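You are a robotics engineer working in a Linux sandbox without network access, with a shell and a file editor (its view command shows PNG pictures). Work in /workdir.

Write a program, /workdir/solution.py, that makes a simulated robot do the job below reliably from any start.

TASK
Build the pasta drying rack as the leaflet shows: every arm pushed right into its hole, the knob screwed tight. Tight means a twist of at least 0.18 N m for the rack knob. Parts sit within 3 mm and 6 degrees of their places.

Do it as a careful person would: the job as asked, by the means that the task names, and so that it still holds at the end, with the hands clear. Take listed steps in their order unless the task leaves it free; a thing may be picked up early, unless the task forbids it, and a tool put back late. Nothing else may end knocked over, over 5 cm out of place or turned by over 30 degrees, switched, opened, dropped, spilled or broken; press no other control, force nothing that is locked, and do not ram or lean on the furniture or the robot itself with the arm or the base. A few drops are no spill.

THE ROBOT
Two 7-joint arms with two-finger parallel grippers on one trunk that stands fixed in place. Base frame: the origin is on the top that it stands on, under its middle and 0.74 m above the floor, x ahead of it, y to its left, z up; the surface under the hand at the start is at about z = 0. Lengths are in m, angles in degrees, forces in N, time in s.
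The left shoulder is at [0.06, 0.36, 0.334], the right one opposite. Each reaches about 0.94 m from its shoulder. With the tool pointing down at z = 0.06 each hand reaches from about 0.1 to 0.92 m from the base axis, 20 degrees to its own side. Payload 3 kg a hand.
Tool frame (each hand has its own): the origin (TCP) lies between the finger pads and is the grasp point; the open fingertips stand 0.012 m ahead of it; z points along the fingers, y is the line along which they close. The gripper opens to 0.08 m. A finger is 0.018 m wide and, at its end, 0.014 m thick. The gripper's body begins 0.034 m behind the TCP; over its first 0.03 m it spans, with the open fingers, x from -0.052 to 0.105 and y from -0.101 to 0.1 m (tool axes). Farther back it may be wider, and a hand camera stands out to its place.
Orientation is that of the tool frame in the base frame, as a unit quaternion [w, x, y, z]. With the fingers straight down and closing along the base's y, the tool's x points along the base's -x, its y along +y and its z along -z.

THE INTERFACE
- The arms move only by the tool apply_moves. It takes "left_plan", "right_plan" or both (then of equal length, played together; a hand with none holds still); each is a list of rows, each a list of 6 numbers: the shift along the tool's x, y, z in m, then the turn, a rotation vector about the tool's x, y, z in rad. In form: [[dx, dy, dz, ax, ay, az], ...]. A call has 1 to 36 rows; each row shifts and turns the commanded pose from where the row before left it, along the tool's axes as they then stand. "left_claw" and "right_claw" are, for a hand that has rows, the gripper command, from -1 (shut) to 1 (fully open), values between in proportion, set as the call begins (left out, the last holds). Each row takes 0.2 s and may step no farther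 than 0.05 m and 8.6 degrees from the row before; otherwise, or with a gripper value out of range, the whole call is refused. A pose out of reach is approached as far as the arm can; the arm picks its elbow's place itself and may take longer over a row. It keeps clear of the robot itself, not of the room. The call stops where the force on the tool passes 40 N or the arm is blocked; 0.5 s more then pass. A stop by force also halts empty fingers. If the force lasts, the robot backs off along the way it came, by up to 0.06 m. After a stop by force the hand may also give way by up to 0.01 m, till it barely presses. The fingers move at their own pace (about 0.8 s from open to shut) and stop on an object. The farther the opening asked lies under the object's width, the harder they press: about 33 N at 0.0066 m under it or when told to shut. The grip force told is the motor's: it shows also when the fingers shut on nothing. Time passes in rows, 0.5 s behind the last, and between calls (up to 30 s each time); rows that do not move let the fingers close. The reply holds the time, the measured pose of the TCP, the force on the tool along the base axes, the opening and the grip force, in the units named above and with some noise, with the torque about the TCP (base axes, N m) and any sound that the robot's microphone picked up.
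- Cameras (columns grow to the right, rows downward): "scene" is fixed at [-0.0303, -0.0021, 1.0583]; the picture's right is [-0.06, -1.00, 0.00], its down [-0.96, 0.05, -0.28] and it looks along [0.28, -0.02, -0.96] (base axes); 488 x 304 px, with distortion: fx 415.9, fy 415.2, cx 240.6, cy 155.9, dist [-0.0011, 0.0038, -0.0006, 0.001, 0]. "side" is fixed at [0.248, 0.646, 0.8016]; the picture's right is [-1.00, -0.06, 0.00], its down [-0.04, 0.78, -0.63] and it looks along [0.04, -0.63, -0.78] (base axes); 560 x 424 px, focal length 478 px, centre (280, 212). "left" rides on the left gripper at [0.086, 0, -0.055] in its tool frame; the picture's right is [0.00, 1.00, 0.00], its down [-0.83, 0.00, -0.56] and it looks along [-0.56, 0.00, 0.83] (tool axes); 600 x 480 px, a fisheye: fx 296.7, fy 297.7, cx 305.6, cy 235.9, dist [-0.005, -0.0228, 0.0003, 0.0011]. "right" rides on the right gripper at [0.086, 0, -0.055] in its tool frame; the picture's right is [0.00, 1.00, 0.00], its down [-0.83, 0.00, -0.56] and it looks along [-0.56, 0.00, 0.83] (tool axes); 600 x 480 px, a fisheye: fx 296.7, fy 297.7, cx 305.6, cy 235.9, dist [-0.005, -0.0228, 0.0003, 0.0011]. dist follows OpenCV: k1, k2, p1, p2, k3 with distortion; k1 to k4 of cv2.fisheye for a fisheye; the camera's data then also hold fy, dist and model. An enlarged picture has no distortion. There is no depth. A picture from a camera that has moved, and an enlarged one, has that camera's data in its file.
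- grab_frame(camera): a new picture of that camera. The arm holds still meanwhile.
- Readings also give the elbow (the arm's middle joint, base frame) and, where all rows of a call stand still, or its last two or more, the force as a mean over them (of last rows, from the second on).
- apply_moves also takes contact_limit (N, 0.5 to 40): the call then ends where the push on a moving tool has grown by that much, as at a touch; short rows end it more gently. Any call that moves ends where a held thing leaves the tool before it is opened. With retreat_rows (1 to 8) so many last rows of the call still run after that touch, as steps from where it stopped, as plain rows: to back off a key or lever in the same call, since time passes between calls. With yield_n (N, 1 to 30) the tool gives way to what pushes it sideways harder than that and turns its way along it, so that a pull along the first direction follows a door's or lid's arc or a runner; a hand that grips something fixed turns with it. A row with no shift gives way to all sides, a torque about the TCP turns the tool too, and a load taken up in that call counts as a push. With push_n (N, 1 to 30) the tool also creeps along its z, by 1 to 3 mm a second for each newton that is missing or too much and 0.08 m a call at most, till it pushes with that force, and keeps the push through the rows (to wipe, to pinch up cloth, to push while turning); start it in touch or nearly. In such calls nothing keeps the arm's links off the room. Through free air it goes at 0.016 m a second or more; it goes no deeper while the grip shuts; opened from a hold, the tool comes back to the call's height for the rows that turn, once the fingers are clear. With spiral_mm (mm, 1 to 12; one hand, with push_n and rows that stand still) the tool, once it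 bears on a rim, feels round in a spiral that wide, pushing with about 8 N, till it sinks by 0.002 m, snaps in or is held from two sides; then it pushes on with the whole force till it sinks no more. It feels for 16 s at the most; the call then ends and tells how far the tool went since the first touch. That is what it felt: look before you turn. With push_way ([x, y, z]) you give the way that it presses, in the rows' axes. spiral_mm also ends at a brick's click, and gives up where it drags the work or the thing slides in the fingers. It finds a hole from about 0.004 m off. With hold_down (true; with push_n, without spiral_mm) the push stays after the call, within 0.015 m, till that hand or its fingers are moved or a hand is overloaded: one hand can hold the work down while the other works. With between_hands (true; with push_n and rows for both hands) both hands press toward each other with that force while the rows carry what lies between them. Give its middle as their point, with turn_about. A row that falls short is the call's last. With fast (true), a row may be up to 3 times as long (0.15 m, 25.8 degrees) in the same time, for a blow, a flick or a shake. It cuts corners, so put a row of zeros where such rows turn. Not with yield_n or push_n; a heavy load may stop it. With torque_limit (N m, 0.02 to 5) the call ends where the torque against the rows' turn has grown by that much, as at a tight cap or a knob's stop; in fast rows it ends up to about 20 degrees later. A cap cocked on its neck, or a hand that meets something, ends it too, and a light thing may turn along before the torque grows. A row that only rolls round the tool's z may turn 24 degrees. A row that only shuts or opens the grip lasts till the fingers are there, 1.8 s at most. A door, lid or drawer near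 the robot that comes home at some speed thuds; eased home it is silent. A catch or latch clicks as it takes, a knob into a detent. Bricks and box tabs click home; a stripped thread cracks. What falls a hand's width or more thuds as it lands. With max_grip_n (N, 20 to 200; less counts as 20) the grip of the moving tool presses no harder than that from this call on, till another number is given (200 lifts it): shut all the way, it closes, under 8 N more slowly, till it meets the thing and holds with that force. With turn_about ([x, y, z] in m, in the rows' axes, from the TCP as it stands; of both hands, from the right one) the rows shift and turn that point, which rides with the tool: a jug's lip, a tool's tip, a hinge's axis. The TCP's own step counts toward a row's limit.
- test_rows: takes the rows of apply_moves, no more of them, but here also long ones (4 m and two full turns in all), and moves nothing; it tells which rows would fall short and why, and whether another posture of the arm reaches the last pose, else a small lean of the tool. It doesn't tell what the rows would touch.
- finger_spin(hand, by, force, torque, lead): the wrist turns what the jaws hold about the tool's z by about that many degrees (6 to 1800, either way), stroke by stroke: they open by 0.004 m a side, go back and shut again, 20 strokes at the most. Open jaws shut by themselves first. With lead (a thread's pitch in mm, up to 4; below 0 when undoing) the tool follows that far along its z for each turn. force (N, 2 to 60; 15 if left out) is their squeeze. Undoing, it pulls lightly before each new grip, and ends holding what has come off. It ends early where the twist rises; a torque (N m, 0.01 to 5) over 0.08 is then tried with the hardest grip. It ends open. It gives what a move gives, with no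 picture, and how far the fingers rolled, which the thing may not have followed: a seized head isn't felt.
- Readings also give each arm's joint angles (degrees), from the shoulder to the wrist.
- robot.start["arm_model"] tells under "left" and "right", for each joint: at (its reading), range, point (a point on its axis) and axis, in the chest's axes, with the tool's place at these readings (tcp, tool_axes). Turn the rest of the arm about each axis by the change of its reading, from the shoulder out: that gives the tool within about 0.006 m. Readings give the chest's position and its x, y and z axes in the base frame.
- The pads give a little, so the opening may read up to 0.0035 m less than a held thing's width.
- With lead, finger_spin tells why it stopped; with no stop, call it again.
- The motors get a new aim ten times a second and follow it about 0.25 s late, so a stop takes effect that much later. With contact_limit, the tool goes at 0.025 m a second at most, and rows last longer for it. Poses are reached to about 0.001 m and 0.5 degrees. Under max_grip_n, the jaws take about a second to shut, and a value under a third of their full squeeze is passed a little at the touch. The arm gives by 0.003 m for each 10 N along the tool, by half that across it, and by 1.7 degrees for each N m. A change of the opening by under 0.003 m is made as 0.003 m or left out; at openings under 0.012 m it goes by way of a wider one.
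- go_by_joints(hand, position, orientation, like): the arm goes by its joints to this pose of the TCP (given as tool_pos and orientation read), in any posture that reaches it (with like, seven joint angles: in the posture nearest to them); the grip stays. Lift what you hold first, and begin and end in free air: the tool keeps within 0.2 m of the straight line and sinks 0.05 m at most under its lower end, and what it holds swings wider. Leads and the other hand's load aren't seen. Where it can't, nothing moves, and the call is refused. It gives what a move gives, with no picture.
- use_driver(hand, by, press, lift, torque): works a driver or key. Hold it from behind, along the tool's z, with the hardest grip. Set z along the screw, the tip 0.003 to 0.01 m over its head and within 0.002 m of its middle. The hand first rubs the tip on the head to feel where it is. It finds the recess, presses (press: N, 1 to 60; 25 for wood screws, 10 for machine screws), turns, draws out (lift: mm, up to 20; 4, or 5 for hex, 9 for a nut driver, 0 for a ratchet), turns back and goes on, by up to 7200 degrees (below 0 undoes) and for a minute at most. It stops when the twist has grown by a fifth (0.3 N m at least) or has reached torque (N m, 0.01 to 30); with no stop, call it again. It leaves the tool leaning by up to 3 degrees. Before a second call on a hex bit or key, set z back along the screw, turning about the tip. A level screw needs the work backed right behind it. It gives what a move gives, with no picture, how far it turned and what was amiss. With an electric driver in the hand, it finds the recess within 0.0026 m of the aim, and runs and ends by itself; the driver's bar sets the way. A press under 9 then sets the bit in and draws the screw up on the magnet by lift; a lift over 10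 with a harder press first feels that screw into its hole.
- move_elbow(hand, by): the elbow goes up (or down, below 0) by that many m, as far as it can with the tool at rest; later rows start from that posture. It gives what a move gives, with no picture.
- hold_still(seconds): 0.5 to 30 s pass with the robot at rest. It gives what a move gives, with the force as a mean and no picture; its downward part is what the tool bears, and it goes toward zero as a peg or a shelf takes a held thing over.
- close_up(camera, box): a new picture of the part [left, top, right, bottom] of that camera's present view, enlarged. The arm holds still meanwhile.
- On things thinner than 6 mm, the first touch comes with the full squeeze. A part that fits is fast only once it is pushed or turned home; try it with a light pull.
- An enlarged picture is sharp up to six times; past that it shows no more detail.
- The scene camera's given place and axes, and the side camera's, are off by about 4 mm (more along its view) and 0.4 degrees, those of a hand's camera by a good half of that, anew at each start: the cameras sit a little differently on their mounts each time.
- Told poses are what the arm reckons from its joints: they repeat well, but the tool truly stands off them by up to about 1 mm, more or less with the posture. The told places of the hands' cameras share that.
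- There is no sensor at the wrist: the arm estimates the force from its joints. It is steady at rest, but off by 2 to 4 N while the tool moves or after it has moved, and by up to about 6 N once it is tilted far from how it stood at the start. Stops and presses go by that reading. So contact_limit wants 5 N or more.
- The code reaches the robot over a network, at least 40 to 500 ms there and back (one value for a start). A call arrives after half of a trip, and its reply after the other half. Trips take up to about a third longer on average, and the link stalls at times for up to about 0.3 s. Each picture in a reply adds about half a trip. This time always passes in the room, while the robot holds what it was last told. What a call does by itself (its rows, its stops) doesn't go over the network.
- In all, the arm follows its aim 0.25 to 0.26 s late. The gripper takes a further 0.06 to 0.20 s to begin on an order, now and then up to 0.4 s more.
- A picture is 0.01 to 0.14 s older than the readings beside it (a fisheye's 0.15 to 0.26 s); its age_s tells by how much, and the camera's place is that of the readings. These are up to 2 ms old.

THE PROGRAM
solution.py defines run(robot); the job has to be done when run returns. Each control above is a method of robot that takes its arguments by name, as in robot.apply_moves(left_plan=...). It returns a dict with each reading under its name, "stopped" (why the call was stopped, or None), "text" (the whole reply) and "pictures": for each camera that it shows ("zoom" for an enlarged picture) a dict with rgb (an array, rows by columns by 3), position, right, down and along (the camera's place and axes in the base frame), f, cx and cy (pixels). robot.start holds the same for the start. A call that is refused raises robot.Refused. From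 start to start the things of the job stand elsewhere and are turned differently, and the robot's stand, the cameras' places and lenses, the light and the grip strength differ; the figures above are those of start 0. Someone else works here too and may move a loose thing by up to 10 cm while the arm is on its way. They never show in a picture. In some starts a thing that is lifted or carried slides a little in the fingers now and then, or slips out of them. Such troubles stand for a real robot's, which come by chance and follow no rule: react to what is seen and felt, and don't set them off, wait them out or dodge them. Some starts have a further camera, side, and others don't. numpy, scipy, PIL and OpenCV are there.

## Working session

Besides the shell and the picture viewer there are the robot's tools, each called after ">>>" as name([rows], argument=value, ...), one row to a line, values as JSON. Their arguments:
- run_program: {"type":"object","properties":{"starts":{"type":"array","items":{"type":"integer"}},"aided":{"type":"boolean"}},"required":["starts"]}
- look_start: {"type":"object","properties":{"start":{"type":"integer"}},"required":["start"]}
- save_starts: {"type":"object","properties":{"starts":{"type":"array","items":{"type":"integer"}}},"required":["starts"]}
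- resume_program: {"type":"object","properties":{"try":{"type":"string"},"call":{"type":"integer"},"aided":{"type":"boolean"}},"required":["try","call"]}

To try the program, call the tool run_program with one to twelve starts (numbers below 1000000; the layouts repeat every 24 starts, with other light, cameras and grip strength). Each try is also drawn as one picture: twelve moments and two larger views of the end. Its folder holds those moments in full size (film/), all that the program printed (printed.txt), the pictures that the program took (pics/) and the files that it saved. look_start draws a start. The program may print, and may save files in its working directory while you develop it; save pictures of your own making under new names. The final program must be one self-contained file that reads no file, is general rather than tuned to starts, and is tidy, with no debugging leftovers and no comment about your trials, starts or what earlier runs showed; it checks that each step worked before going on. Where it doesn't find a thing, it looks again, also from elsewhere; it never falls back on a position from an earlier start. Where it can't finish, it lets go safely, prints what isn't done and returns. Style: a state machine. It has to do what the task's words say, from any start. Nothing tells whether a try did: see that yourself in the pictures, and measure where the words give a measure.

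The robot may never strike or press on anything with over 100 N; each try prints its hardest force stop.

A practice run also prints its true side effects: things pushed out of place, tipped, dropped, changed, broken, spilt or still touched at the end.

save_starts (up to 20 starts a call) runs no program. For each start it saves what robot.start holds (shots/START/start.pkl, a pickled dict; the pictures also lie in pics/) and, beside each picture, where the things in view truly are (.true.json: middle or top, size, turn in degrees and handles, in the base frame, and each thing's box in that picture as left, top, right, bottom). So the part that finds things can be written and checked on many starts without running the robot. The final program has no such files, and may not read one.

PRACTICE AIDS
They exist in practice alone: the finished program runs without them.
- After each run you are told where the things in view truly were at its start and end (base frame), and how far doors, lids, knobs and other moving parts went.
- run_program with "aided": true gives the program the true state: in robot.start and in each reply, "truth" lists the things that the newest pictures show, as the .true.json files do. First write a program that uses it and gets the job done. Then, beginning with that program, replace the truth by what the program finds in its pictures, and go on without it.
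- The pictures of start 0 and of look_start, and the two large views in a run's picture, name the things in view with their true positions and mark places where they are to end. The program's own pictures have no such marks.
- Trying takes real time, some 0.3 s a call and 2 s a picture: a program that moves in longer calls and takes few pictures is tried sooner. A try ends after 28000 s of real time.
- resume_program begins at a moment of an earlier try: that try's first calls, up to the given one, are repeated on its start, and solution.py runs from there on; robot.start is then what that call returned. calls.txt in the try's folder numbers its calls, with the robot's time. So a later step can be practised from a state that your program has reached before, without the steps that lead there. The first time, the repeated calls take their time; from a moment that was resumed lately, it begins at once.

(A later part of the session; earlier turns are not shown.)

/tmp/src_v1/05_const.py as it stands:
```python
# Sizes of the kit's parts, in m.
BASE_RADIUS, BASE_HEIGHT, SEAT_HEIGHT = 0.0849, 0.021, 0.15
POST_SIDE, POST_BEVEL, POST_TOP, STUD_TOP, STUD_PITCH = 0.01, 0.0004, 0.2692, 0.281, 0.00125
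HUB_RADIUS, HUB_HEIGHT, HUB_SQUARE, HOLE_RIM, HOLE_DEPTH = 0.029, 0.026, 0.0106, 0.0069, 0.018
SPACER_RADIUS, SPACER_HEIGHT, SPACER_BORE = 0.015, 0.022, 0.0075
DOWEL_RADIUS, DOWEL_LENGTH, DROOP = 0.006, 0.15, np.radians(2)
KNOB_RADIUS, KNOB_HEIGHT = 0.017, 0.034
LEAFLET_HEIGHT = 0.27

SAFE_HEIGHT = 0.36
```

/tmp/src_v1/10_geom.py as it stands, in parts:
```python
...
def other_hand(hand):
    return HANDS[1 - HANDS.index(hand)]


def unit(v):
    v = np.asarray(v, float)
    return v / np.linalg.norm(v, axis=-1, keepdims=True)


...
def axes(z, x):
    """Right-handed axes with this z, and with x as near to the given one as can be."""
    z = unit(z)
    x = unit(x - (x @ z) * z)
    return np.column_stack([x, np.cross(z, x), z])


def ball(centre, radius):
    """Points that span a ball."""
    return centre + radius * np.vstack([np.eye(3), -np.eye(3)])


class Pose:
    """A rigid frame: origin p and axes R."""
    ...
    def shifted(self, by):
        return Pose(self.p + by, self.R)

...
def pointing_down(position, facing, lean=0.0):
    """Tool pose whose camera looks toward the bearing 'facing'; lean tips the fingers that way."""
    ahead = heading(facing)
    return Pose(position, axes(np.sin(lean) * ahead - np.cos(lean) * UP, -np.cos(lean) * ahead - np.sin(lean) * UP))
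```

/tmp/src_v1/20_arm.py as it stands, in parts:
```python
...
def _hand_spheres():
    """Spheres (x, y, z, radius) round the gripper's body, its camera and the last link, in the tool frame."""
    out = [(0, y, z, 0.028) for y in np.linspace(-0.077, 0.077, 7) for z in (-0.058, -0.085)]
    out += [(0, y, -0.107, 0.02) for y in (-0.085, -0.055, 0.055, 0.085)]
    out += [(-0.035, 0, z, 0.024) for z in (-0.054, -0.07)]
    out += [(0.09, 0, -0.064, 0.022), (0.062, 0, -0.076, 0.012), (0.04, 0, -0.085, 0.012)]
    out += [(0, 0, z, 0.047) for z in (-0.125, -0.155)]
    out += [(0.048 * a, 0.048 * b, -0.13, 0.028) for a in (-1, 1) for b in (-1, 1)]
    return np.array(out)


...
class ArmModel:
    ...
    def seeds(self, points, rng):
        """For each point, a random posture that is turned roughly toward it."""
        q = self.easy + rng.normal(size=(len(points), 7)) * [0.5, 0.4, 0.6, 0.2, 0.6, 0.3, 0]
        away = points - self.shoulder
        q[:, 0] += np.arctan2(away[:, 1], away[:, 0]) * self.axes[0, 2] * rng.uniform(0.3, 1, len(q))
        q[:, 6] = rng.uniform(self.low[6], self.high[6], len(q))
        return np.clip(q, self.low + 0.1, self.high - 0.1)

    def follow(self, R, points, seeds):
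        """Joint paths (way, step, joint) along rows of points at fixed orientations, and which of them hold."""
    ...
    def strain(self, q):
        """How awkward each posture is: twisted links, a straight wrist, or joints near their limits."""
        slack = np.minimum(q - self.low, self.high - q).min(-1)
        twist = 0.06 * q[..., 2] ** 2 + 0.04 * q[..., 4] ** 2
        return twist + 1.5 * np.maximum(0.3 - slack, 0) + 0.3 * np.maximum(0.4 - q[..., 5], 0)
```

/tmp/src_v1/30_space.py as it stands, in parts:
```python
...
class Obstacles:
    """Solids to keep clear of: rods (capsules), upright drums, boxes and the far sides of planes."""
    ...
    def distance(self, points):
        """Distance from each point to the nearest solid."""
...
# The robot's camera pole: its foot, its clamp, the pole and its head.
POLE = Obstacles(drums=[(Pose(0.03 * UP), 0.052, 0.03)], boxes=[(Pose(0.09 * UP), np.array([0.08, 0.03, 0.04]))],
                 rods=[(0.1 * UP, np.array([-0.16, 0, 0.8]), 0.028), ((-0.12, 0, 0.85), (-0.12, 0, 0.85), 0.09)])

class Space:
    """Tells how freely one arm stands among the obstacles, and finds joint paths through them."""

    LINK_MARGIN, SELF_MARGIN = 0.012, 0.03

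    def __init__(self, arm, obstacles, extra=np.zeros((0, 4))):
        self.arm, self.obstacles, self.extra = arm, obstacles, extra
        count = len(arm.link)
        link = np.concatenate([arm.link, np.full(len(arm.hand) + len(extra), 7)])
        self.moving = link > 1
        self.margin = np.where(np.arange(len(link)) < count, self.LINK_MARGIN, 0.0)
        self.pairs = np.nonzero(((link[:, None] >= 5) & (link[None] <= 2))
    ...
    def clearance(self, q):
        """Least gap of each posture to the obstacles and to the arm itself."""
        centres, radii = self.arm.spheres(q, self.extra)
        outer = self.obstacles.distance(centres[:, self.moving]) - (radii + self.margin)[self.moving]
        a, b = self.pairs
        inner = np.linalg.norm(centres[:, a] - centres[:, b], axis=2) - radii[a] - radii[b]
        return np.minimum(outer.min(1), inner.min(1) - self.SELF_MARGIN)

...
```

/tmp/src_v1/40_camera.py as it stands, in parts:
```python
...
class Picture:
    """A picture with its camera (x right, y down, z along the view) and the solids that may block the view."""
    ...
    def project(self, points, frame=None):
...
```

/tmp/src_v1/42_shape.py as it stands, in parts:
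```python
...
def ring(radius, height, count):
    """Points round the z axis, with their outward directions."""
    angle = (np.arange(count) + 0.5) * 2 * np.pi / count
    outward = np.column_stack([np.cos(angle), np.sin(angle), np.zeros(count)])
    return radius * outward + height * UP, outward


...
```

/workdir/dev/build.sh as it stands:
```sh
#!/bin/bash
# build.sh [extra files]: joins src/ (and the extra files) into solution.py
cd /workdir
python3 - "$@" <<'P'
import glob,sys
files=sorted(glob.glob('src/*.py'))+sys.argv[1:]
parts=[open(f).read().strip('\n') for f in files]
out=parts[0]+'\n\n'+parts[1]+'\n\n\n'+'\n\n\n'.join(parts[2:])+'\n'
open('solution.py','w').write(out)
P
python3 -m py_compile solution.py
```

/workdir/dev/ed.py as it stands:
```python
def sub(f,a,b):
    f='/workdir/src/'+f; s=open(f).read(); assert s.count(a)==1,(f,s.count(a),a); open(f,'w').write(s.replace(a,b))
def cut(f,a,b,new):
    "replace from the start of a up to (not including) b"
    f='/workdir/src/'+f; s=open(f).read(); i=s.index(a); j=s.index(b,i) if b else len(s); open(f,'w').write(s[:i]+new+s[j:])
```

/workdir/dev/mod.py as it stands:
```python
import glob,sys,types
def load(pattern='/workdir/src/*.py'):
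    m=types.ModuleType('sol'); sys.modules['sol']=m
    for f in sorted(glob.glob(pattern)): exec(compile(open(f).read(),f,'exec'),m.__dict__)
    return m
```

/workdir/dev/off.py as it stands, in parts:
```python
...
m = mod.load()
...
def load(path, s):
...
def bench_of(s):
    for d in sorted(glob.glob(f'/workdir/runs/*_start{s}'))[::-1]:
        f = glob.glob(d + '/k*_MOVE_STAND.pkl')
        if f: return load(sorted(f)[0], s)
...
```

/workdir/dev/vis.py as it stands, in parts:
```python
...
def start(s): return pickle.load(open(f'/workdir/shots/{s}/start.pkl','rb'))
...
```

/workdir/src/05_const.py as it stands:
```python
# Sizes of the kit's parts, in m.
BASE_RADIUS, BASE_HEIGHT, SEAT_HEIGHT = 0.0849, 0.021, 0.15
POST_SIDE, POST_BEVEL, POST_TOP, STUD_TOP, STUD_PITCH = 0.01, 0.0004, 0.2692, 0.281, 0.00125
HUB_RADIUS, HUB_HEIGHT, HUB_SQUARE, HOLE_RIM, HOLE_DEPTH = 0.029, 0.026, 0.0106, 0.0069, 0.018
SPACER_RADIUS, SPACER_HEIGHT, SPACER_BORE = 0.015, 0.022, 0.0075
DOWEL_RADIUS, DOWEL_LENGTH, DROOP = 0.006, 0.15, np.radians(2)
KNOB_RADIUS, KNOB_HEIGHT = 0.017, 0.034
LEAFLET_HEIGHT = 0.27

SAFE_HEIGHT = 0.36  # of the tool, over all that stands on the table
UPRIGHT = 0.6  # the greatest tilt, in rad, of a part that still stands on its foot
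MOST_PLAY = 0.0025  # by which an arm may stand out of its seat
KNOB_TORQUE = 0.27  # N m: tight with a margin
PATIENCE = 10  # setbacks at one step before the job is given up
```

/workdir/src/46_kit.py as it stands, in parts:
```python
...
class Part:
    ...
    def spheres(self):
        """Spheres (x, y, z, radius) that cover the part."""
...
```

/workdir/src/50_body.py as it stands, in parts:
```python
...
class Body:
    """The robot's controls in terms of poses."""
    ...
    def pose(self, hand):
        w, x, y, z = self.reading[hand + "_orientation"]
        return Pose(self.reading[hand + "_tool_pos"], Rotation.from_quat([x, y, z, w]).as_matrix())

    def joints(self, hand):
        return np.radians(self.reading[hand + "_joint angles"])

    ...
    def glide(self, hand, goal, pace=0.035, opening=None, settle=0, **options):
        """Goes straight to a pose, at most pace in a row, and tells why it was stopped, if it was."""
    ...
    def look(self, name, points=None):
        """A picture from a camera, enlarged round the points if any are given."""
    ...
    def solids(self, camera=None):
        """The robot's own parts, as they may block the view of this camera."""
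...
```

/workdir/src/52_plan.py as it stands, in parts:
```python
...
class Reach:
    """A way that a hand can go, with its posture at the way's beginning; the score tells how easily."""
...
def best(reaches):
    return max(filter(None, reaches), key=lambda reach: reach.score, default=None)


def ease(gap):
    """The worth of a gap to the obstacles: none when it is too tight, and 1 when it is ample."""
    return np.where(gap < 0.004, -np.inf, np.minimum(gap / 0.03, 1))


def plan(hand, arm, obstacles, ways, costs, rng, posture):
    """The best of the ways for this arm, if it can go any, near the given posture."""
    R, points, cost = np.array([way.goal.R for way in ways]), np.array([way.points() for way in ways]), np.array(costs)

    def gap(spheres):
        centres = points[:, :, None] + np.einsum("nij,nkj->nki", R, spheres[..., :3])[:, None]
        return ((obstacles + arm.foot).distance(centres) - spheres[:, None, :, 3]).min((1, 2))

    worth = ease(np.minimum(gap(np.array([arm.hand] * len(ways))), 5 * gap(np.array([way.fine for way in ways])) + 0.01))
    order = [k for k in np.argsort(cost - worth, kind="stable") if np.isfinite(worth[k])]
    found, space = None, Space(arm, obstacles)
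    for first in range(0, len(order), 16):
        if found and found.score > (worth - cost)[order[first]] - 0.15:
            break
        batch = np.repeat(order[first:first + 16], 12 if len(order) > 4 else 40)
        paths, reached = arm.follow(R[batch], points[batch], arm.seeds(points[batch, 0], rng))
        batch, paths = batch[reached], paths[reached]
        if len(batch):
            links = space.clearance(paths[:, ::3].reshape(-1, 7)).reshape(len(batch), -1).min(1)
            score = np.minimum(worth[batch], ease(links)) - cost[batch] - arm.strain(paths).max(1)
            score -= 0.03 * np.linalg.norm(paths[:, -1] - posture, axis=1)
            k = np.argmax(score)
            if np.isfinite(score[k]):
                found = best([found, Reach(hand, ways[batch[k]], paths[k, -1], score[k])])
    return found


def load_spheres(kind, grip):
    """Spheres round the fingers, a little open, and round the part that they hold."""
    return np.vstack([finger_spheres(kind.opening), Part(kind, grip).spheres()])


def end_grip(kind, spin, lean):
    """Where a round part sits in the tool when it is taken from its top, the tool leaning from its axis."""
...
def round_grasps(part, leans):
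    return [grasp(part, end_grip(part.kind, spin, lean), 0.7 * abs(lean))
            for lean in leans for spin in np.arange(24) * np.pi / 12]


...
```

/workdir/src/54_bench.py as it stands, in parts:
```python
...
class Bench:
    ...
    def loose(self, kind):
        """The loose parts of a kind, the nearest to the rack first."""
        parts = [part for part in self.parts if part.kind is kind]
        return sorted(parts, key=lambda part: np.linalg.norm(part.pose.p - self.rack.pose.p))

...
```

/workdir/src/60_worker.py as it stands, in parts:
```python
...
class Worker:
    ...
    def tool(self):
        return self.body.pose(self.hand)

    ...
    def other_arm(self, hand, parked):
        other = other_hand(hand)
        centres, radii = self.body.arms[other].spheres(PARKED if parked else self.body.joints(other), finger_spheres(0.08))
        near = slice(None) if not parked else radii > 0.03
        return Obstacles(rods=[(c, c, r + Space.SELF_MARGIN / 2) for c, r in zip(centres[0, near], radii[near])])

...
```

```bash
cd /workdir && cat > /tmp/an.py <<'P'
from off import *
import sys
def analyse(j, hand, ways, solids, n=150):
    w=j.worker; arm=j.body.arms[hand]; obstacles=solids+w.other_arm(hand,True)
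    R, points = np.array([way.goal.R for way in ways]), np.array([way.points() for way in ways])
    def gap(spheres):
        centres = points[:, :, None] + np.einsum("nij,nkj->nki", R, spheres[..., :3])[:, None]
        return ((obstacles + arm.foot).distance(centres) - spheres[:, None, :, 3]).min((1, 2))
    g1,g2=gap(np.array([arm.hand]*len(ways))),gap(np.array([x.fine for x in ways]))
    space=m.Space(arm,obstacles); out=[]
    for k in np.nonzero((g1>0)&(g2>-0.002))[0]:
        b=np.repeat(k,n); paths,ok=arm.follow(R[b],points[b],arm.seeds(points[b,0],w.rng)); paths=paths[ok]
        if not len(paths): out.append((-1,k,g1[k],g2[k],0,0,None)); continue
        links=space.clearance(paths[:,::3].reshape(-1,7)).reshape(len(paths),-1).min(1)
        i=np.argmax(np.minimum(links,0.03)/0.03-arm.strain(paths).max(1))
        out.append((links[i],k,g1[k],g2[k],len(paths),(links>0.004).sum(),np.degrees(paths[i,0]).round(),arm.strain(paths).max(1)[i]))
    out.sort(key=lambda r:-r[0])
    print(hand,'hand-ok',len(out),'of',len(ways))
    for r in out[:4]: print('   ',[np.round(x,3).tolist() if x is not None else None for x in r])
P
PYTHONPATH=/tmp ./py - <<'P'
from an import *
j=bench_of(0); p=j.bench.loose(m.GREEN)[0]; print(p.pose.p,np.degrees(p.tilt))
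for lean in (0,-20,20,-35,-50):
  print('lean',lean)
  for h in m.HANDS: analyse(j,h,m.round_grasps(p,[np.radians(lean)]),j.bench.solids(leave_out=p))
P
```

```text
Traceback (most recent call last):
  File "<stdin>", line 1, in <module>
  File "/tmp/an.py", line 1, in <module>
    from off import *
  File "/workdir/dev/off.py", line 3, in <module>
    m = mod.load()
  File "/workdir/dev/mod.py", line 4, in load
    for f in sorted(glob.glob(pattern)): exec(compile(open(f).read(),f,'exec'),m.__dict__)
                                         ~~~~^^^^^^^^^^^^^^^^^^^^^^^^^^^^^^^^^^^^^^^^^^^^^
  File "/workdir/src/00_head.py", line 9, in <module>
    import cv2
ModuleNotFoundError: No module named 'cv2'
```

```bash
cd /workdir && mv /tmp/an.py dev/an.py && ./py - <<'P'
from an import *
j=bench_of(0); p=j.bench.loose(m.GREEN)[0]; print(p.pose.p,np.degrees(p.tilt))
for lean in (0,-20,20,-35,-50):
  print('lean',lean)
  for h in m.HANDS: analyse(j,h,m.round_grasps(p,[np.radians(lean)]),j.bench.solids(leave_out=p))
P
```

```text
[0.02994013 0.10074114 0.01329553] 0.3956405082142588
lean 0
left hand-ok 0 of 24
right hand-ok 0 of 24
lean -20
left hand-ok 1 of 24
    [-0.027, 3, 0.004, 0.009, 58, 0, [17.0, 34.0, 46.0, 158.0, -153.0, 8.0, -104.0], 0.706]
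right hand-ok 1 of 24
    [-0.024, 3, 0.004, 0.009, 125, 0, [81.0, 28.0, 9.0, 132.0, 17.0, 35.0, 29.0], 0.005]
lean 20
left hand-ok 6 of 24
    [-0.011, 17, 0.022, 0.009, 35, 0, [120.0, 14.0, -17.0, 162.0, 162.0, 16.0, -163.0], 0.839]
    [-0.015, 19, 0.024, 0.009, 42, 0, [82.0, 14.0, 10.0, 162.0, -153.0, 16.0, -191.0], 0.745]
    [-0.016, 16, 0.022, 0.009, 47, 0, [113.0, 13.0, -11.0, 163.0, 149.0, 17.0, -166.0], 0.72]
    [-0.027, 15, 0.008, 0.009, 35, 0, [17.0, 34.0, 46.0, 159.0, -153.0, 9.0, 74.0], 0.706]
right hand-ok 6 of 24
    [-0.021, 20, 0.015, 0.009, 104, 0, [27.0, 69.0, 69.0, 124.0, -74.0, 79.0, -158.0], 0.161]
    [-0.024, 15, 0.008, 0.009, 97, 0, [81.0, 28.0, 9.0, 132.0, 17.0, 35.0, -151.0], 0.005]
    [-0.024, 19, 0.018, 0.009, 84, 0, [40.0, 47.0, 52.0, 125.0, -50.0, 58.0, -156.0], 0.086]
    [-0.044, 16, 0.022, 0.009, 92, 0, [86.0, 29.0, 5.0, 130.0, 12.0, 39.0, -160.0], 0.002]
lean -35
left hand-ok 7 of 24
    [0.001, 9, 0.006, 0.006, 19, 15, [-1.0, -37.0, 122.0, 158.0, -140.0, 6.0, 44.0], 0.742]
    [-0.038, 3, 0.021, 0.009, 44, 0, [-11.0, 57.0, 46.0, 160.0, -157.0, 12.0, -133.0], 0.728]
    [-0.049, 8, 0.016, 0.009, 19, 0, [-137.0, 70.0, -42.0, 166.0, 142.0, 25.0, -193.0], 0.773]
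    [-1, 4, 0.01, 0.009, 0, 0, None]
right hand-ok 3 of 24
    [-0.024, 9, 0.006, 0.006, 126, 0, [46.0, 57.0, 57.0, 117.0, -62.0, 83.0, 7.0], 0.108]
    [-0.034, 3, 0.019, 0.009, 121, 0, [77.0, 33.0, 10.0, 123.0, 22.0, 53.0, 24.0], 0.007]
    [-0.044, 8, 0.012, 0.009, 132, 0, [94.0, 35.0, 4.0, 118.0, -16.0, 61.0, -10.0], 0.004]
lean -50
left hand-ok 3 of 24
    [0.006, 2, 0.006, 0.009, 8, 1, [158.0, -83.0, -115.0, 165.0, 78.0, -27.0, -13.0], 1.066]
    [-0.009, 3, 0.006, 0.009, 48, 0, [7.0, 36.0, 53.0, 166.0, 125.0, 27.0, -30.0], 0.807]
    [-0.016, 9, 0.007, 0.006, 21, 0, [22.0, -63.0, 123.0, 154.0, -138.0, -4.0, 68.0], 0.817]
right hand-ok 2 of 24
    [0.006, 2, 0.006, 0.009, 122, 9, [40.0, 48.0, 40.0, 120.0, 9.0, 56.0, 42.0], 0.031]
    [-0.005, 3, 0.006, 0.009, 123, 0, [26.0, 69.0, 58.0, 112.0, -27.0, 72.0, 57.0], 0.075]
```

```bash
cd /workdir && cat >> dev/an.py <<'P'
def culprit(j, hand, q, solids):
    arm=j.body.arms[hand]; obs=solids+j.worker.other_arm(hand,True); sp=m.Space(arm,obs)
    c,r=arm.spheres(np.radians([q]),sp.extra); c=c[0]; out=[]
    for kind in ('rods','drums','boxes','planes'):
        for i,o in enumerate(getattr(obs,kind)):
            d=m.Obstacles(**{kind:[o]}).distance(c)-r-sp.margin; d[~sp.moving]=1; k=np.argmin(d)
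            out.append((round(d[k],3),kind,np.round(o[0].p if hasattr(o[0],'p') else o[0],2).tolist(),'sphere',int(k),c[k].round(2).tolist(),r[k]))
    a,b=sp.pairs; inner=np.linalg.norm(c[a]-c[b],axis=1)-r[a]-r[b]-0.03; k=np.argmin(inner)
    out.append((round(inner[k],3),'self',int(a[k]),int(b[k])))
    for o in sorted(out,key=lambda o:o[0])[:3]: print('     ',*o)
P
./py - <<'P'
from an import *
j=bench_of(0); p=j.bench.loose(m.GREEN)[0]; S=j.bench.solids(leave_out=p)
print(len(j.body.arms['left'].link), j.body.arms['left'].link)
for h,q in (('right',[81.0, 28.0, 9.0, 132.0, 17.0, 35.0, 29.0]),('right',[27.0, 69.0, 69.0, 124.0, -74.0, 79.0, -158.0]),('right',[40.0, 47.0, 52.0, 125.0, -50.0, 58.0, -156.0]),('left',[120.0, 14.0, -17.0, 162.0, 162.0, 16.0, -163.0])):
    print(h,q); culprit(j,h,q,S)
P
ls runs/036_start0/film runs/036_start1/film
```

```text
26 [0 0 0 0 0 0 0 1 1 1 2 2 3 3 3 3 4 4 5 5 5 5 5 6 6 6]
right [81.0, 28.0, 9.0, 132.0, 17.0, 35.0, 29.0]
      -0.007 rods [0.0, 0.0, 0.1] sphere 22 [-0.01, 0.06, 0.37] 0.04
      0.008 boxes [0.0, 0.0, 0.09] sphere 46 [-0.01, 0.06, 0.11] 0.022
      0.009 rods [0.08, 0.3, 0.33] sphere 25 [0.09, 0.16, 0.26] 0.054
right [27.0, 69.0, 69.0, 124.0, -74.0, 79.0, -158.0]
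      -0.023 rods [0.0, 0.0, 0.1] sphere 20 [0.02, 0.05, 0.26] 0.058
      0.008 rods [0.23, -0.04, 0.15] sphere 18 [0.21, 0.01, 0.34] 0.06
      0.015 drums [0.0, 0.0, 0.03] sphere 26 [-0.05, 0.08, 0.08] 0.028
right [40.0, 47.0, 52.0, 125.0, -50.0, 58.0, -156.0]
      -0.02 rods [0.0, 0.0, 0.1] sphere 20 [0.01, 0.06, 0.26] 0.058
      0.009 rods [0.08, 0.3, 0.33] sphere 25 [0.01, 0.18, 0.26] 0.054
      0.021 rods [-0.0, 0.36, 0.03] sphere 46 [0.01, 0.2, 0.05] 0.022
left [120.0, 14.0, -17.0, 162.0, 162.0, 16.0, -163.0]
      0.008 rods [0.0, 0.0, 0.1] sphere 23 [0.0, 0.1, 0.25] 0.058
      0.016 self 46 1
      0.023 drums [0.0, 0.0, 0.03] sphere 44 [0.03, 0.09, 0.09] 0.024
runs/036_start0/film:
00_0s.png
01_25s.png
02_58s.png
03_82s.png
04_106s.png
05_143s.png
06_187s.png
07_238s.png
08_298s.png
09_378s.png
10_507s.png
11_597s.png

runs/036_start1/film:
00_0s.png
01_49s.png
02_88s.png
03_146s.png
04_205s.png
05_322s.png
06_448s.png
07_649s.png
08_760s.png
09_938s.png
10_1096s.png
11_1359s.png
```

View /workdir/start0/pics/000_side.png

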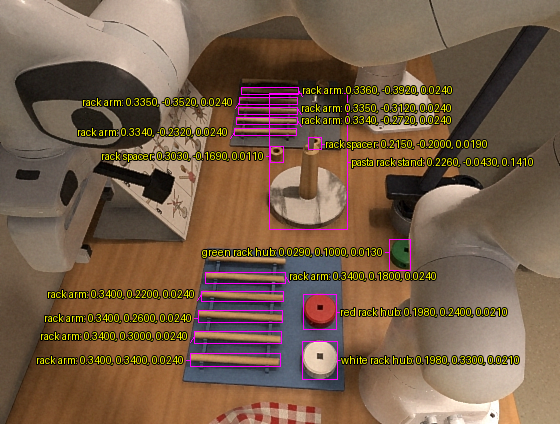

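```bash
cd /workdir && cat > /tmp/ov.py <<'P'
from off import *
import pickle
def draw(p, c, r, col, im, k):
    for ci, ri in zip(c, r):
        d=m.unit(ci-p.frame.p); A=m.axes(d,np.array([1.,0.1,0]))
        pts=ci+m.ring(ri,0,30)[0]@A.T
        if (m.unit(pts-p.frame.p)@p.frame.z).min()>0.3: cv2.polylines(im,[((p.project(pts)+0.5)*k*16).astype(np.int32)],True,col,1,cv2.LINE_AA,4)
ims=[]
for s,cam,hand in ((0,'side','left'),(5,'side','left'),(19,'side','right'),(7,'scene','right'),(8,'side','right'),(2,'side','left'),(12,'side','left'),(14,'side','right')):
    st=pickle.load(open(f'shots/{s}/start.pkl','rb'))
    if cam not in st['pictures']: continue
    b=m.Body(types.SimpleNamespace(start=st)); p=b.lens[cam]; k=3
    im=cv2.resize(p.rgb,None,fx=k,fy=k,interpolation=cv2.INTER_CUBIC); arm=b.arms[hand]
    c,r=arm.spheres(b.joints(hand),np.zeros((0,4))); c=c[0]
    draw(p,c[-4:],r[-4:],(255,0,0),im,k); draw(p,c[-6:-4],r[-6:-4],(0,255,0),im,k); draw(p,c[18:26],r[18:26],(0,128,255),im,k)
    u,v=p.project(b.pose(hand)((0,0,-0.16)))*k
    if 0<u<im.shape[1] and 0<v<im.shape[0]: ims.append(cv2.resize(cv2.getRectSubPix(im,(700,700),(float(u),float(v))),(480,480))); print(s,cam,hand,b.pose(hand).p)
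ims=(ims+[ims[0]*0]*6)[:6]
cv2.imwrite('dev/v.png',np.vstack([np.hstack(ims[:3]),np.hstack(ims[3:])])[...,::-1])
P
./py /tmp/ov.py
```

```text
0 side left [0.4924 0.3056 0.3468]
5 side left [0.5352 0.2976 0.2854]
8 side right [ 0.5297 -0.241   0.339 ]
2 side left [0.5594 0.135  0.3096]
12 side left [0.4517 0.2649 0.3394]
```

View /workdir/dev/v.png

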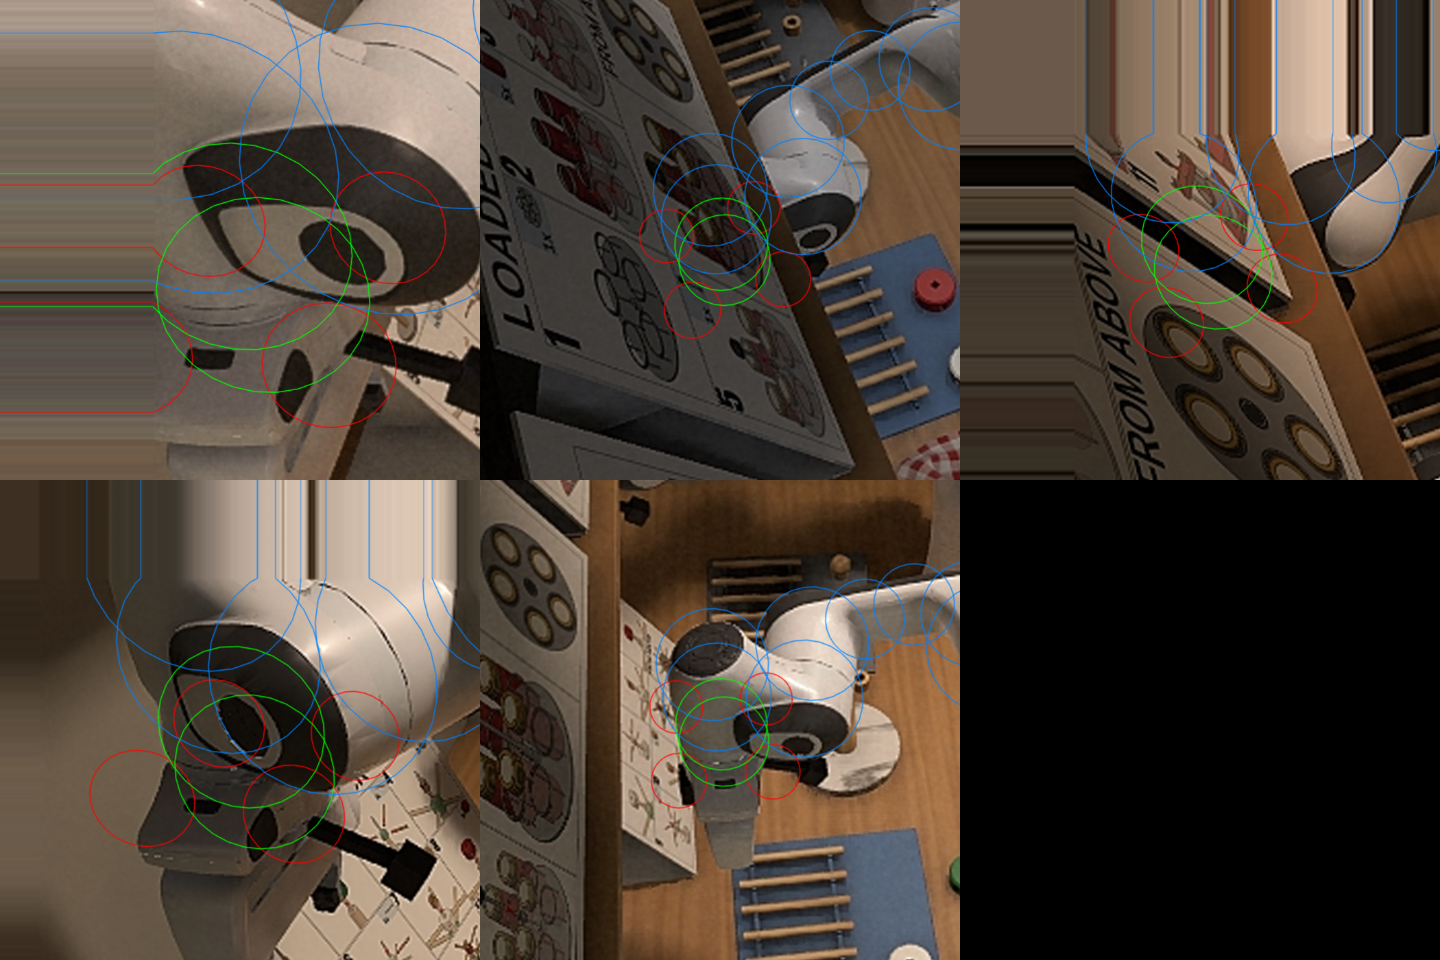

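```bash
cd /workdir && cat > /tmp/t_wrist.py <<'P'
import pickle
def run(robot):
    b = Body(robot); out = []
    def snap(cam, pts):
        r = robot.grab_frame(camera=cam)['pictures'][cam]
        p = b.look(cam, pts)
        out.append((cam, p.rgb, p.frame.p, p.frame.R, p.focal, p.centre, {h: (b.joints(h), b.pose(h).p, b.pose(h).R) for h in HANDS}))
    for hand, side in zip(HANDS, (1, -1)):
        b.glide(hand, b.pose(hand).shifted(max(0, 0.36 - b.pose(hand).p[2]) * UP))
        b.glide(hand, pointing_down((0.38, 0.36 * side, 0.42), 0), settle=2)
    for hand, side in zip(HANDS, (1, -1)):
        other = other_hand(hand)
        b.glide(hand, pointing_down((0.40, 0.25 * side, 0.40), -side * np.pi / 2, np.radians(45)), settle=2)
        for turn in (0, 45, 90, 135):
            b.glide(other, pointing_down((0.40, -0.17 * side, 0.33), side * np.radians(turn - 45)), settle=2)
            snap(hand, ball(b.pose(other)((0, 0, -0.14)), 0.16))
        b.glide(other, pointing_down((0.38, -0.36 * side, 0.42), 0), settle=2)
        b.glide(hand, pointing_down((0.30, 0.25 * side, 0.40), -side * np.radians(140), np.radians(10)), settle=2)
        snap(hand, ball(np.array([-0.02, 0, 0.22]), 0.24))
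        b.glide(hand, pointing_down((0.38, 0.36 * side, 0.42), 0), settle=2)
    pickle.dump(out, open('wrist.pkl', 'wb'))
P
dev/build.sh /tmp/t_wrist.py
```

```text
(no output)
```

>>> run_program(starts=[12])

```text
start 12: the program ran to its end; ended at 61 s after 40 calls; force stops 0; side effects: none; picture: runs/038_start12/film.png
truly, at the start (base frame, m): pasta rack stand middle [0.293, -0.048, 0.141], turned -93.0 degrees; green rack hub middle [0.143, 0.197, 0.013], turned -53.0 degrees; rack arm middle [0.39, 0.34, 0.024], turned 0.0 degrees; rack arm middle [0.407, -0.238, 0.024], turned -3.0 degrees; rack arm middle [0.39, 0.3, 0.024], turned 0.0 degrees; rack arm middle [0.405, -0.278, 0.024], turned -3.0 degrees; rack spacer middle [0.24, -0.341, 0.019], turned -170.0 degrees; white rack hub middle [0.248, 0.33, 0.021], turned -60.0 degrees; rack arm middle [0.39, 0.26, 0.024], turned 0.0 degrees; rack arm middle [0.403, -0.318, 0.024], turned -3.0 degrees; rack arm middle [0.39, 0.22, 0.024], turned 0.0 degrees; rack arm middle [0.401, -0.358, 0.024], turned -3.0 degrees; rack spacer middle [0.253, -0.172, 0.011], turned 105.0 degrees; red rack hub middle [0.045, 0.126, 0.013], turned 30.0 degrees; rack arm middle [0.39, 0.18, 0.024], turned 0.0 degrees; rack arm middle [0.398, -0.398, 0.024], turned -3.0 degrees
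truly, at the end (base frame, m): pasta rack stand middle [0.293, -0.048, 0.141], turned -93.0 degrees; green rack hub middle [0.143, 0.197, 0.013], turned -53.0 degrees; rack arm middle [0.39, 0.34, 0.024], turned 0.0 degrees; rack arm middle [0.407, -0.238, 0.024], turned -3.0 degrees; rack arm middle [0.39, 0.3, 0.024], turned 0.0 degrees; rack arm middle [0.405, -0.278, 0.024], turned -3.0 degrees; rack spacer middle [0.24, -0.341, 0.019], turned -170.0 degrees; white rack hub middle [0.248, 0.33, 0.021], turned -60.0 degrees; rack arm middle [0.39, 0.26, 0.024], turned 0.0 degrees; rack arm middle [0.403, -0.318, 0.024], turned -3.0 degrees; rack arm middle [0.39, 0.22, 0.024], turned 0.0 degrees; rack arm middle [0.401, -0.358, 0.024], turned -3.0 degrees; rack spacer middle [0.253, -0.172, 0.011], turned 105.0 degrees; red rack hub middle [0.045, 0.126, 0.013], turned 30.0 degrees; rack arm middle [0.39, 0.18, 0.024], turned 0.0 degrees; rack arm middle [0.398, -0.398, 0.024], turned -3.0 degrees
```

```bash
cd /workdir && cat > /tmp/ov2.py <<'P'
from off import *
import pickle
st=pickle.load(open('shots/12/start.pkl','rb')); b=m.Body(types.SimpleNamespace(start=st))
def draw(p, c, r, col, im):
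    for ci, ri in zip(c, r):
        d=m.unit(ci-p.frame.p); A=m.axes(d,np.array([1.,0.1,0]))
        pts=ci+m.ring(ri,0,30)[0]@A.T
        if (m.unit(pts-p.frame.p)@p.frame.z).min()>0.3: cv2.polylines(im,[((p.project(pts))*16).astype(np.int32)],True,col,1,cv2.LINE_AA,4)
ims=[];poles=[]
for i,(cam,rgb,P,R,f,c0,S) in enumerate(pickle.load(open('runs/038_start12/wrist.pkl','rb'))):
    p=m.Picture(dict(rgb=rgb,position=P,along=R[:,2],right=R[:,0],f=f[0],cx=c0[0]+.5,cy=c0[1]+.5)); im=(255*(rgb/255.)**0.6).astype(np.uint8)
    if i%5==4:
        for a,e,r in m.POLE.rods[:1]: pts=np.linspace(a,e,15); draw(p,pts,[r]*15,(255,0,0),im)
        for pose,half in m.POLE.boxes:
            cs=np.array([[x,y,z] for x in (-1,1) for y in (-1,1) for z in (-1,1)]); px=p.project(pose(cs*half))
            for u in range(8):
                for v in range(u):
                    if np.abs(cs[u]-cs[v]).sum()==2: cv2.line(im,tuple(px[u].astype(int).tolist()),tuple(px[v].astype(int).tolist()),(0,255,0),1)
        for z in (0,0.06): cv2.polylines(im,[p.project(m.ring(0.052,z,40)[0]).astype(np.int32)],True,(0,200,255),1)
        poles.append(cv2.resize(im,(700,700))); continue
    o=m.other_hand(cam); arm=b.arms[o]; tool=m.Pose(S[o][1],S[o][2]); H=arm.hand
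    c=tool(H[:,:3]); r=H[:,3]
    if i%5 in (0,2): draw(p,c[-4:],r[-4:],(255,0,0),im); draw(p,c[-6:-4],r[-6:-4],(0,255,0),im)
    for k in range(4): cv2.putText(im,['--','-+','+-','++'][k],tuple(p.project(c[-4+k]).astype(int).tolist()),0,0.7,(255,255,0),2)
    ims.append(cv2.resize(im,(380,380)))
cv2.imwrite('dev/v.png',np.vstack([np.hstack(ims[:4]),np.hstack(ims[4:])])[...,::-1]); cv2.imwrite('dev/v2.png',np.hstack(poles)[...,::-1])
P
./py /tmp/ov2.py
```

```text
(no output)
```

View /workdir/dev/v.png

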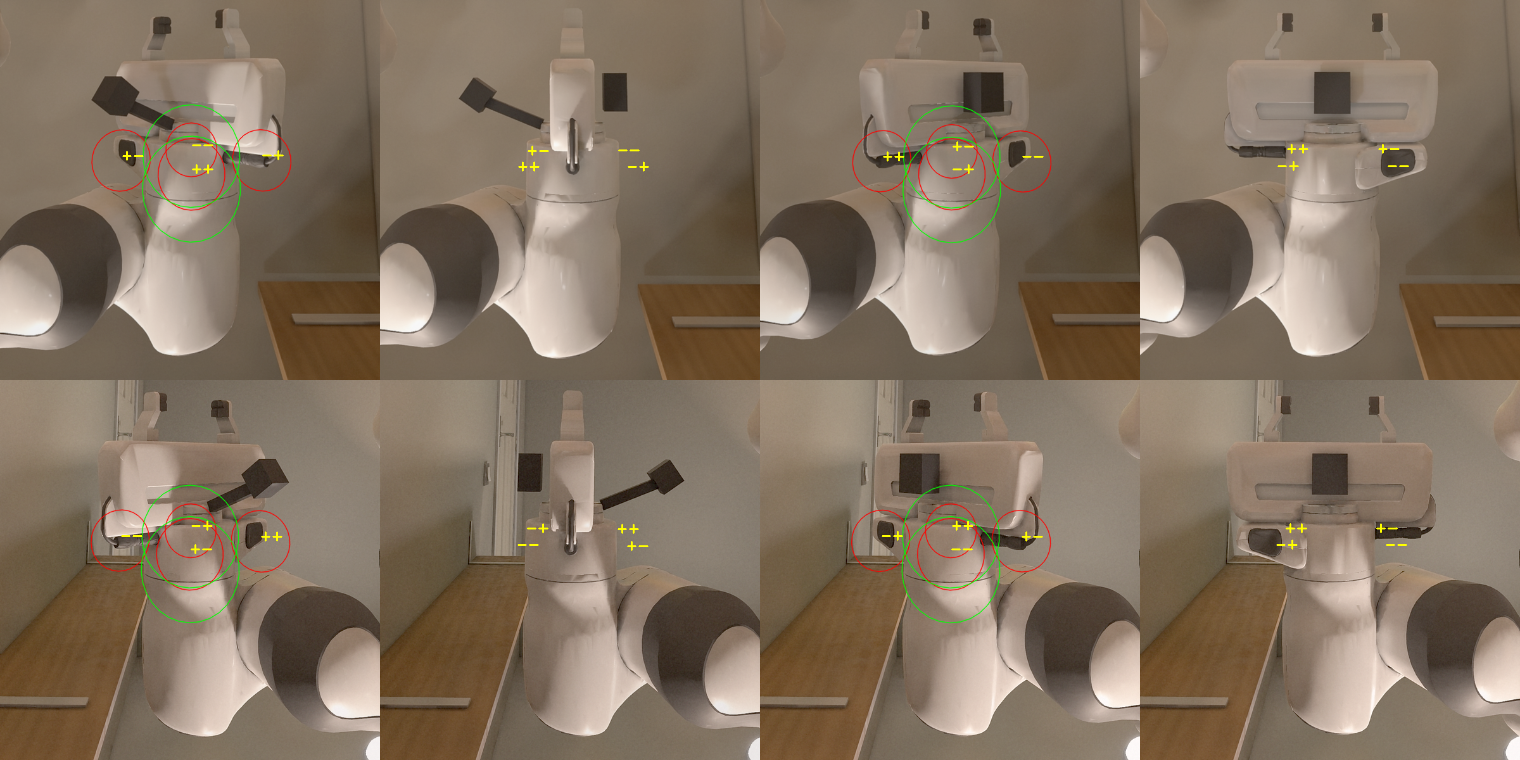

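View /workdir/dev/v2.png

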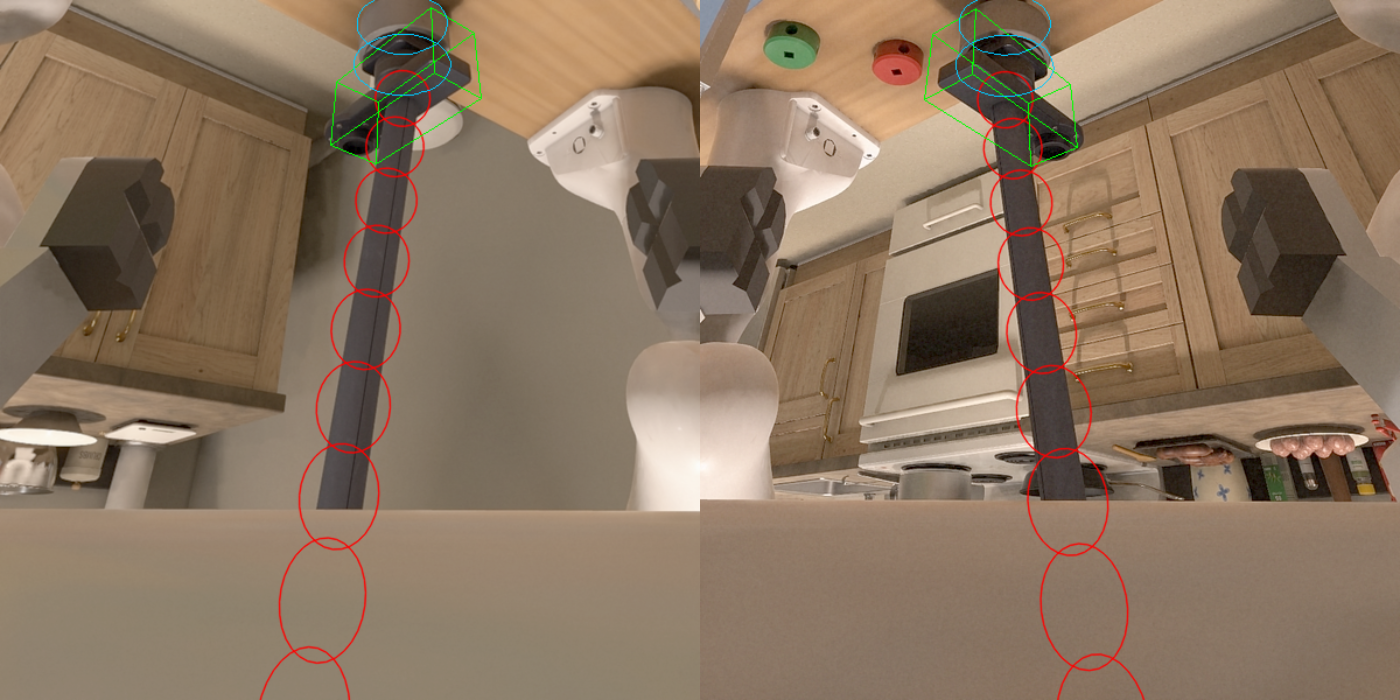

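```bash
cd /workdir && ./py - <<'P'
from ed import *
sub('20_arm.py', """    out += [(0, y, -0.107, 0.02) for y in (-0.085, -0.055, 0.055, 0.085)]
""", """    out += [(0, side * y, z, r) for side in (-1, 1) for y, z, r in ((0.085, -0.11, 0.022), (0.065, -0.13, 0.028))]
""")
sub('20_arm.py', """    out += [(0.048 * a, 0.048 * b, -0.13, 0.028) for a in (-1, 1) for b in (-1, 1)]
""", "")
sub('30_space.py', "boxes=[(Pose(0.09 * UP), np.array([0.08, 0.03, 0.04]))]", "boxes=[(Pose(0.085 * UP), np.array([0.08, 0.03, 0.03]))]")
sub('30_space.py', "np.array([-0.16, 0, 0.8]), 0.028)", "np.array([-0.16, 0, 0.8]), 0.021)")
sub('30_space.py', "LINK_MARGIN, SELF_MARGIN = 0.012, 0.03", "LINK_MARGIN, SELF_MARGIN = 0.008, 0.03")
cut('52_plan.py', "def ease(gap):", "def load_spheres", '''def ease(gap):
    """The worth of a gap to the obstacles: 1 when it is ample."""
    return np.minimum(gap / 0.03, 1)


def plan(hand, arm, obstacles, ways, costs, rng, posture):
    """The best of the ways for this arm, if it can go any, near the given posture."""
    R, points, cost = np.array([way.goal.R for way in ways]), np.array([way.points() for way in ways]), np.array(costs)

    def gap(spheres):
        centres = points[:, :, None] + np.einsum("nij,nkj->nki", R, spheres[..., :3])[:, None]
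        return ((obstacles + arm.foot).distance(centres) - spheres[:, None, :, 3]).min((1, 2))

    gaps = np.minimum(gap(np.array([arm.hand] * len(ways))), 5 * gap(np.array([way.fine for way in ways])) + 0.01)
    hope = ease(gaps) - cost
    order = [k for k in np.argsort(-hope, kind="stable") if gaps[k] > LEAST_GAP]
    found, space = None, Space(arm, obstacles)
    for first in range(0, len(order), 16):
        batch = np.repeat(order[first:first + 16], 12 if len(order) > 4 else 40)
        seeds = arm.seeds(points[batch, 0], rng)
        for _ in range(3):
            if found and found.score > hope[order[first]] - 0.15:
                return found
            paths, reached = arm.follow(R[batch], points[batch], seeds)
            if not reached.any():
                break
            batch, paths = batch[reached], paths[reached]
            clear = np.minimum(gaps[batch], space.clearance(paths[:, ::3].reshape(-1, 7)).reshape(len(batch), -1).min(1))
            score = ease(clear) - cost[batch] - arm.strain(paths).max(1) - 0.03 * np.linalg.norm(paths[:, -1] - posture, axis=1)
            k = np.argmax(np.where(clear > LEAST_GAP, score, -np.inf))
            if clear[k] > LEAST_GAP:
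                found = best([found, Reach(hand, ways[batch[k]], paths[k, -1], score[k])])
            parents = np.repeat(np.argsort(-score)[:8], 8)
            batch, seeds = batch[parents], paths[parents, 0] + rng.normal(size=(len(parents), 7)) * 0.3
    return found


''')
sub('05_const.py', "UPRIGHT = 0.6", "LEAST_GAP = 0.004  # between the robot and what it passes\nUPRIGHT = 0.6")
P
grep -n "ease(" src/*.py; (./py dev/sim.py 0 0 2 4 6 8 10 12 > /tmp/a.txt 2>&1 &) ; timeout 570 ./py dev/sim.py 0 1 3 5 7 9 11 14 > /tmp/b.txt 2>&1; sleep 5; cat /tmp/a.txt /tmp/b.txt | sed 's/,,*/,/g; s/\[,/[/g; s/stage //g'
```

```text
src/42_shape.py:11:def crease(points, tangents, face, other_face=None):
src/42_shape.py:18:    return crease(a + (b - a) * np.linspace(0.1, 0.9, count)[:, None], unit(b - a), face, other_face)
src/42_shape.py:43:                creases.append(crease(points, np.cross(UP, out), a[0] * out + a[1] * UP, b[0] * out + b[1] * UP))
src/42_shape.py:85:    return crease(points, tangents, unit(points * (1, 1, 0)))
src/42_shape.py:111:    bores = [crease(points, np.cross(UP, out), side * UP) for side in (-1, 1)
src/52_plan.py:34:def ease(gap):
src/52_plan.py:48:    hope = ease(gaps) - cost
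src/52_plan.py:62:            score = ease(clear) - cost[batch] - arm.strain(paths).max(1) - 0.03 * np.linalg.norm(paths[:, -1] - posture, axis=1)
src/60_worker.py:191:    def release(self):
src/90_job.py:122:            worker.release()
src/90_job.py:176:        worker.release()
src/90_job.py:200:        worker.release()
src/90_job.py:226:        worker.release()
0 OK 70s gre[0.03,0.1,]r>[ 0.48 -0.53]; spa[0.22,-0.2,]l>[0.5  0.25]; kno[0.2,-0.41]r>[ 0.5  -0.47] | low [(-0.58, 'take kno[0.2,-0.41]r'), (-0.52, 'take gre[0.03,0.1,]r'), (-0.02, 'take whi[0.2,0.33]r')]
2 OK 67s kno[0.25,-0.51]r>[ 0.43 -0.61] | low [(-0.13, 'take arm[0.38,-0.4,]r'), (0.1, 'take spa[0.24,-0.39]l'), (0.16, 'take spa[0.27,-0.46]r')]
4 OK 55s spa[0.29,-0.27]l>[0.46 0.56]; spa[0.35,-0.28]r>[ 0.43 -0.61]; kno[0.22,-0.53]r>[ 0.51 -0.43] | low [(-0.29, 'ins(2, 2)'), (0.01, 'ins(0, 2)'), (0.05, 'take red[0.11,0.11]r')]
6 OK 63s spa[0.32,-0.3,]l>[0.46 0.56]; kno[0.28,-0.54]r>[ 0.43 -0.61]; arm[0.38,-0.38]r>[ 0.58 -0.53] | low [(0.18, 'take arm[0.38,-0.38]r'), (0.3, 'take spa[0.21,-0.31]l'), (0.38, 'ins(2, 2)')]
8 OK 90s stand [ 0.267 -0.135]->[ 0.288 -0.129]; spa[0.25,-0.29]l>[0.46 0.56]; spa[0.19,-0.43]r>[ 0.42 -0.64]; kno[0.2,-0.54]r>[ 0.46 -0.56] | low [(-0.68, 'take spa[0.19,-0.43]r'), (-0.24, 'ins(0, 3)'), (-0.03, 'take spa[0.25,-0.29]l')]
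10 OK 51s spa[0.23,-0.16]l>[0.5  0.47]; kno[0.25,-0.41]l>[0.51 0.4 ] | low [(0.03, 'take kno[0.25,-0.41]l'), (0.25, 'take whi[0.1,0.15]r'), (0.28, 'ins(0, 3)')]
1 OK 71s spa[0.31,-0.13]r>[ 0.5  -0.47]; red[0.21,0.35]r>[ 0.53 -0.39]; kno[0.25,-0.36]l>[0.5  0.48] | low [(0.16, 'take red[0.21,0.35]r'), (0.33, 'take whi[0.07,0.21]r'), (0.37, 'ins(2, 1)')]
3 OK 75s whi[0.19,0.41]r>[ 0.38 -0.67]; kno[0.25,-0.31]l>[0.48 0.53] | low [(-0.46, 'take whi[0.19,0.41]r'), (-0.11, 'take red[0.05,0.21]r'), (0.27, 'take arm[0.39,-0.13]l')]
5 OK 61s spa[0.22,-0.23]l>[0.5  0.48]; kno[0.24,-0.41]l>[0.51 0.37] | low [(-0.1, 'take kno[0.24,-0.41]l'), (0.17, 'take gre[0.06,0.13]r'), (0.2, 'take spa[0.26,-0.35]l')]
7 OK 61s stand [ 0.244 -0.108]->[ 0.272 -0.113]; spa[0.29,-0.26]l>[0.46 0.56]; red[0.11,0.05]r>[ 0.42 -0.64]; kno[0.23,-0.51]r>[ 0.51 -0.43] | low [(-0.12, 'take red[0.11,0.05]r'), (0.08, 'ins(2, 2)'), (0.31, 'take kno[0.23,-0.51]r')]
9 OK 54s spa[0.29,-0.17]l>[0.5  0.47]; kno[0.22,-0.44]l>[0.51 0.36] | low [(-0.13, 'take arm[0.39,-0.27]r'), (0.16, 'take kno[0.22,-0.44]l'), (0.31, 'take spa[0.23,-0.31]l')]
11 OK 67s stand [ 0.242 -0.101]->[ 0.288 -0.111]; spa[0.41,-0.21]r>[ 0.46 -0.56]; spa[0.21,-0.3,]l>[0.51 0.35]; kno[0.25,-0.45]r>[ 0.51 -0.48] | low [(0.07, 'ins(0, 3)'), (0.08, 'take kno[0.25,-0.45]r'), (0.25, 'ins(4, 2)')]
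14 FAIL 57s whi[0.25,0.13]r>[0.26 0.04]; arm[0.4,-0.47]r>[ 0.58 -0.63]; arm[0.4,-0.51]r>[ 0.54 -0.74]; arm[0.39,-0.02]r>[0.59 0.17]; arm[0.39,-0.55]r>[0.58 0.28]; NOREACH set arm[0.39,0.02]r | low [(0.15, 'set arm[0.39,-0.55]r'), (0.52, 'take arm[0.4,-0.43]r'), (0.59, 'take gre[0.12,-0.08]l')]
```

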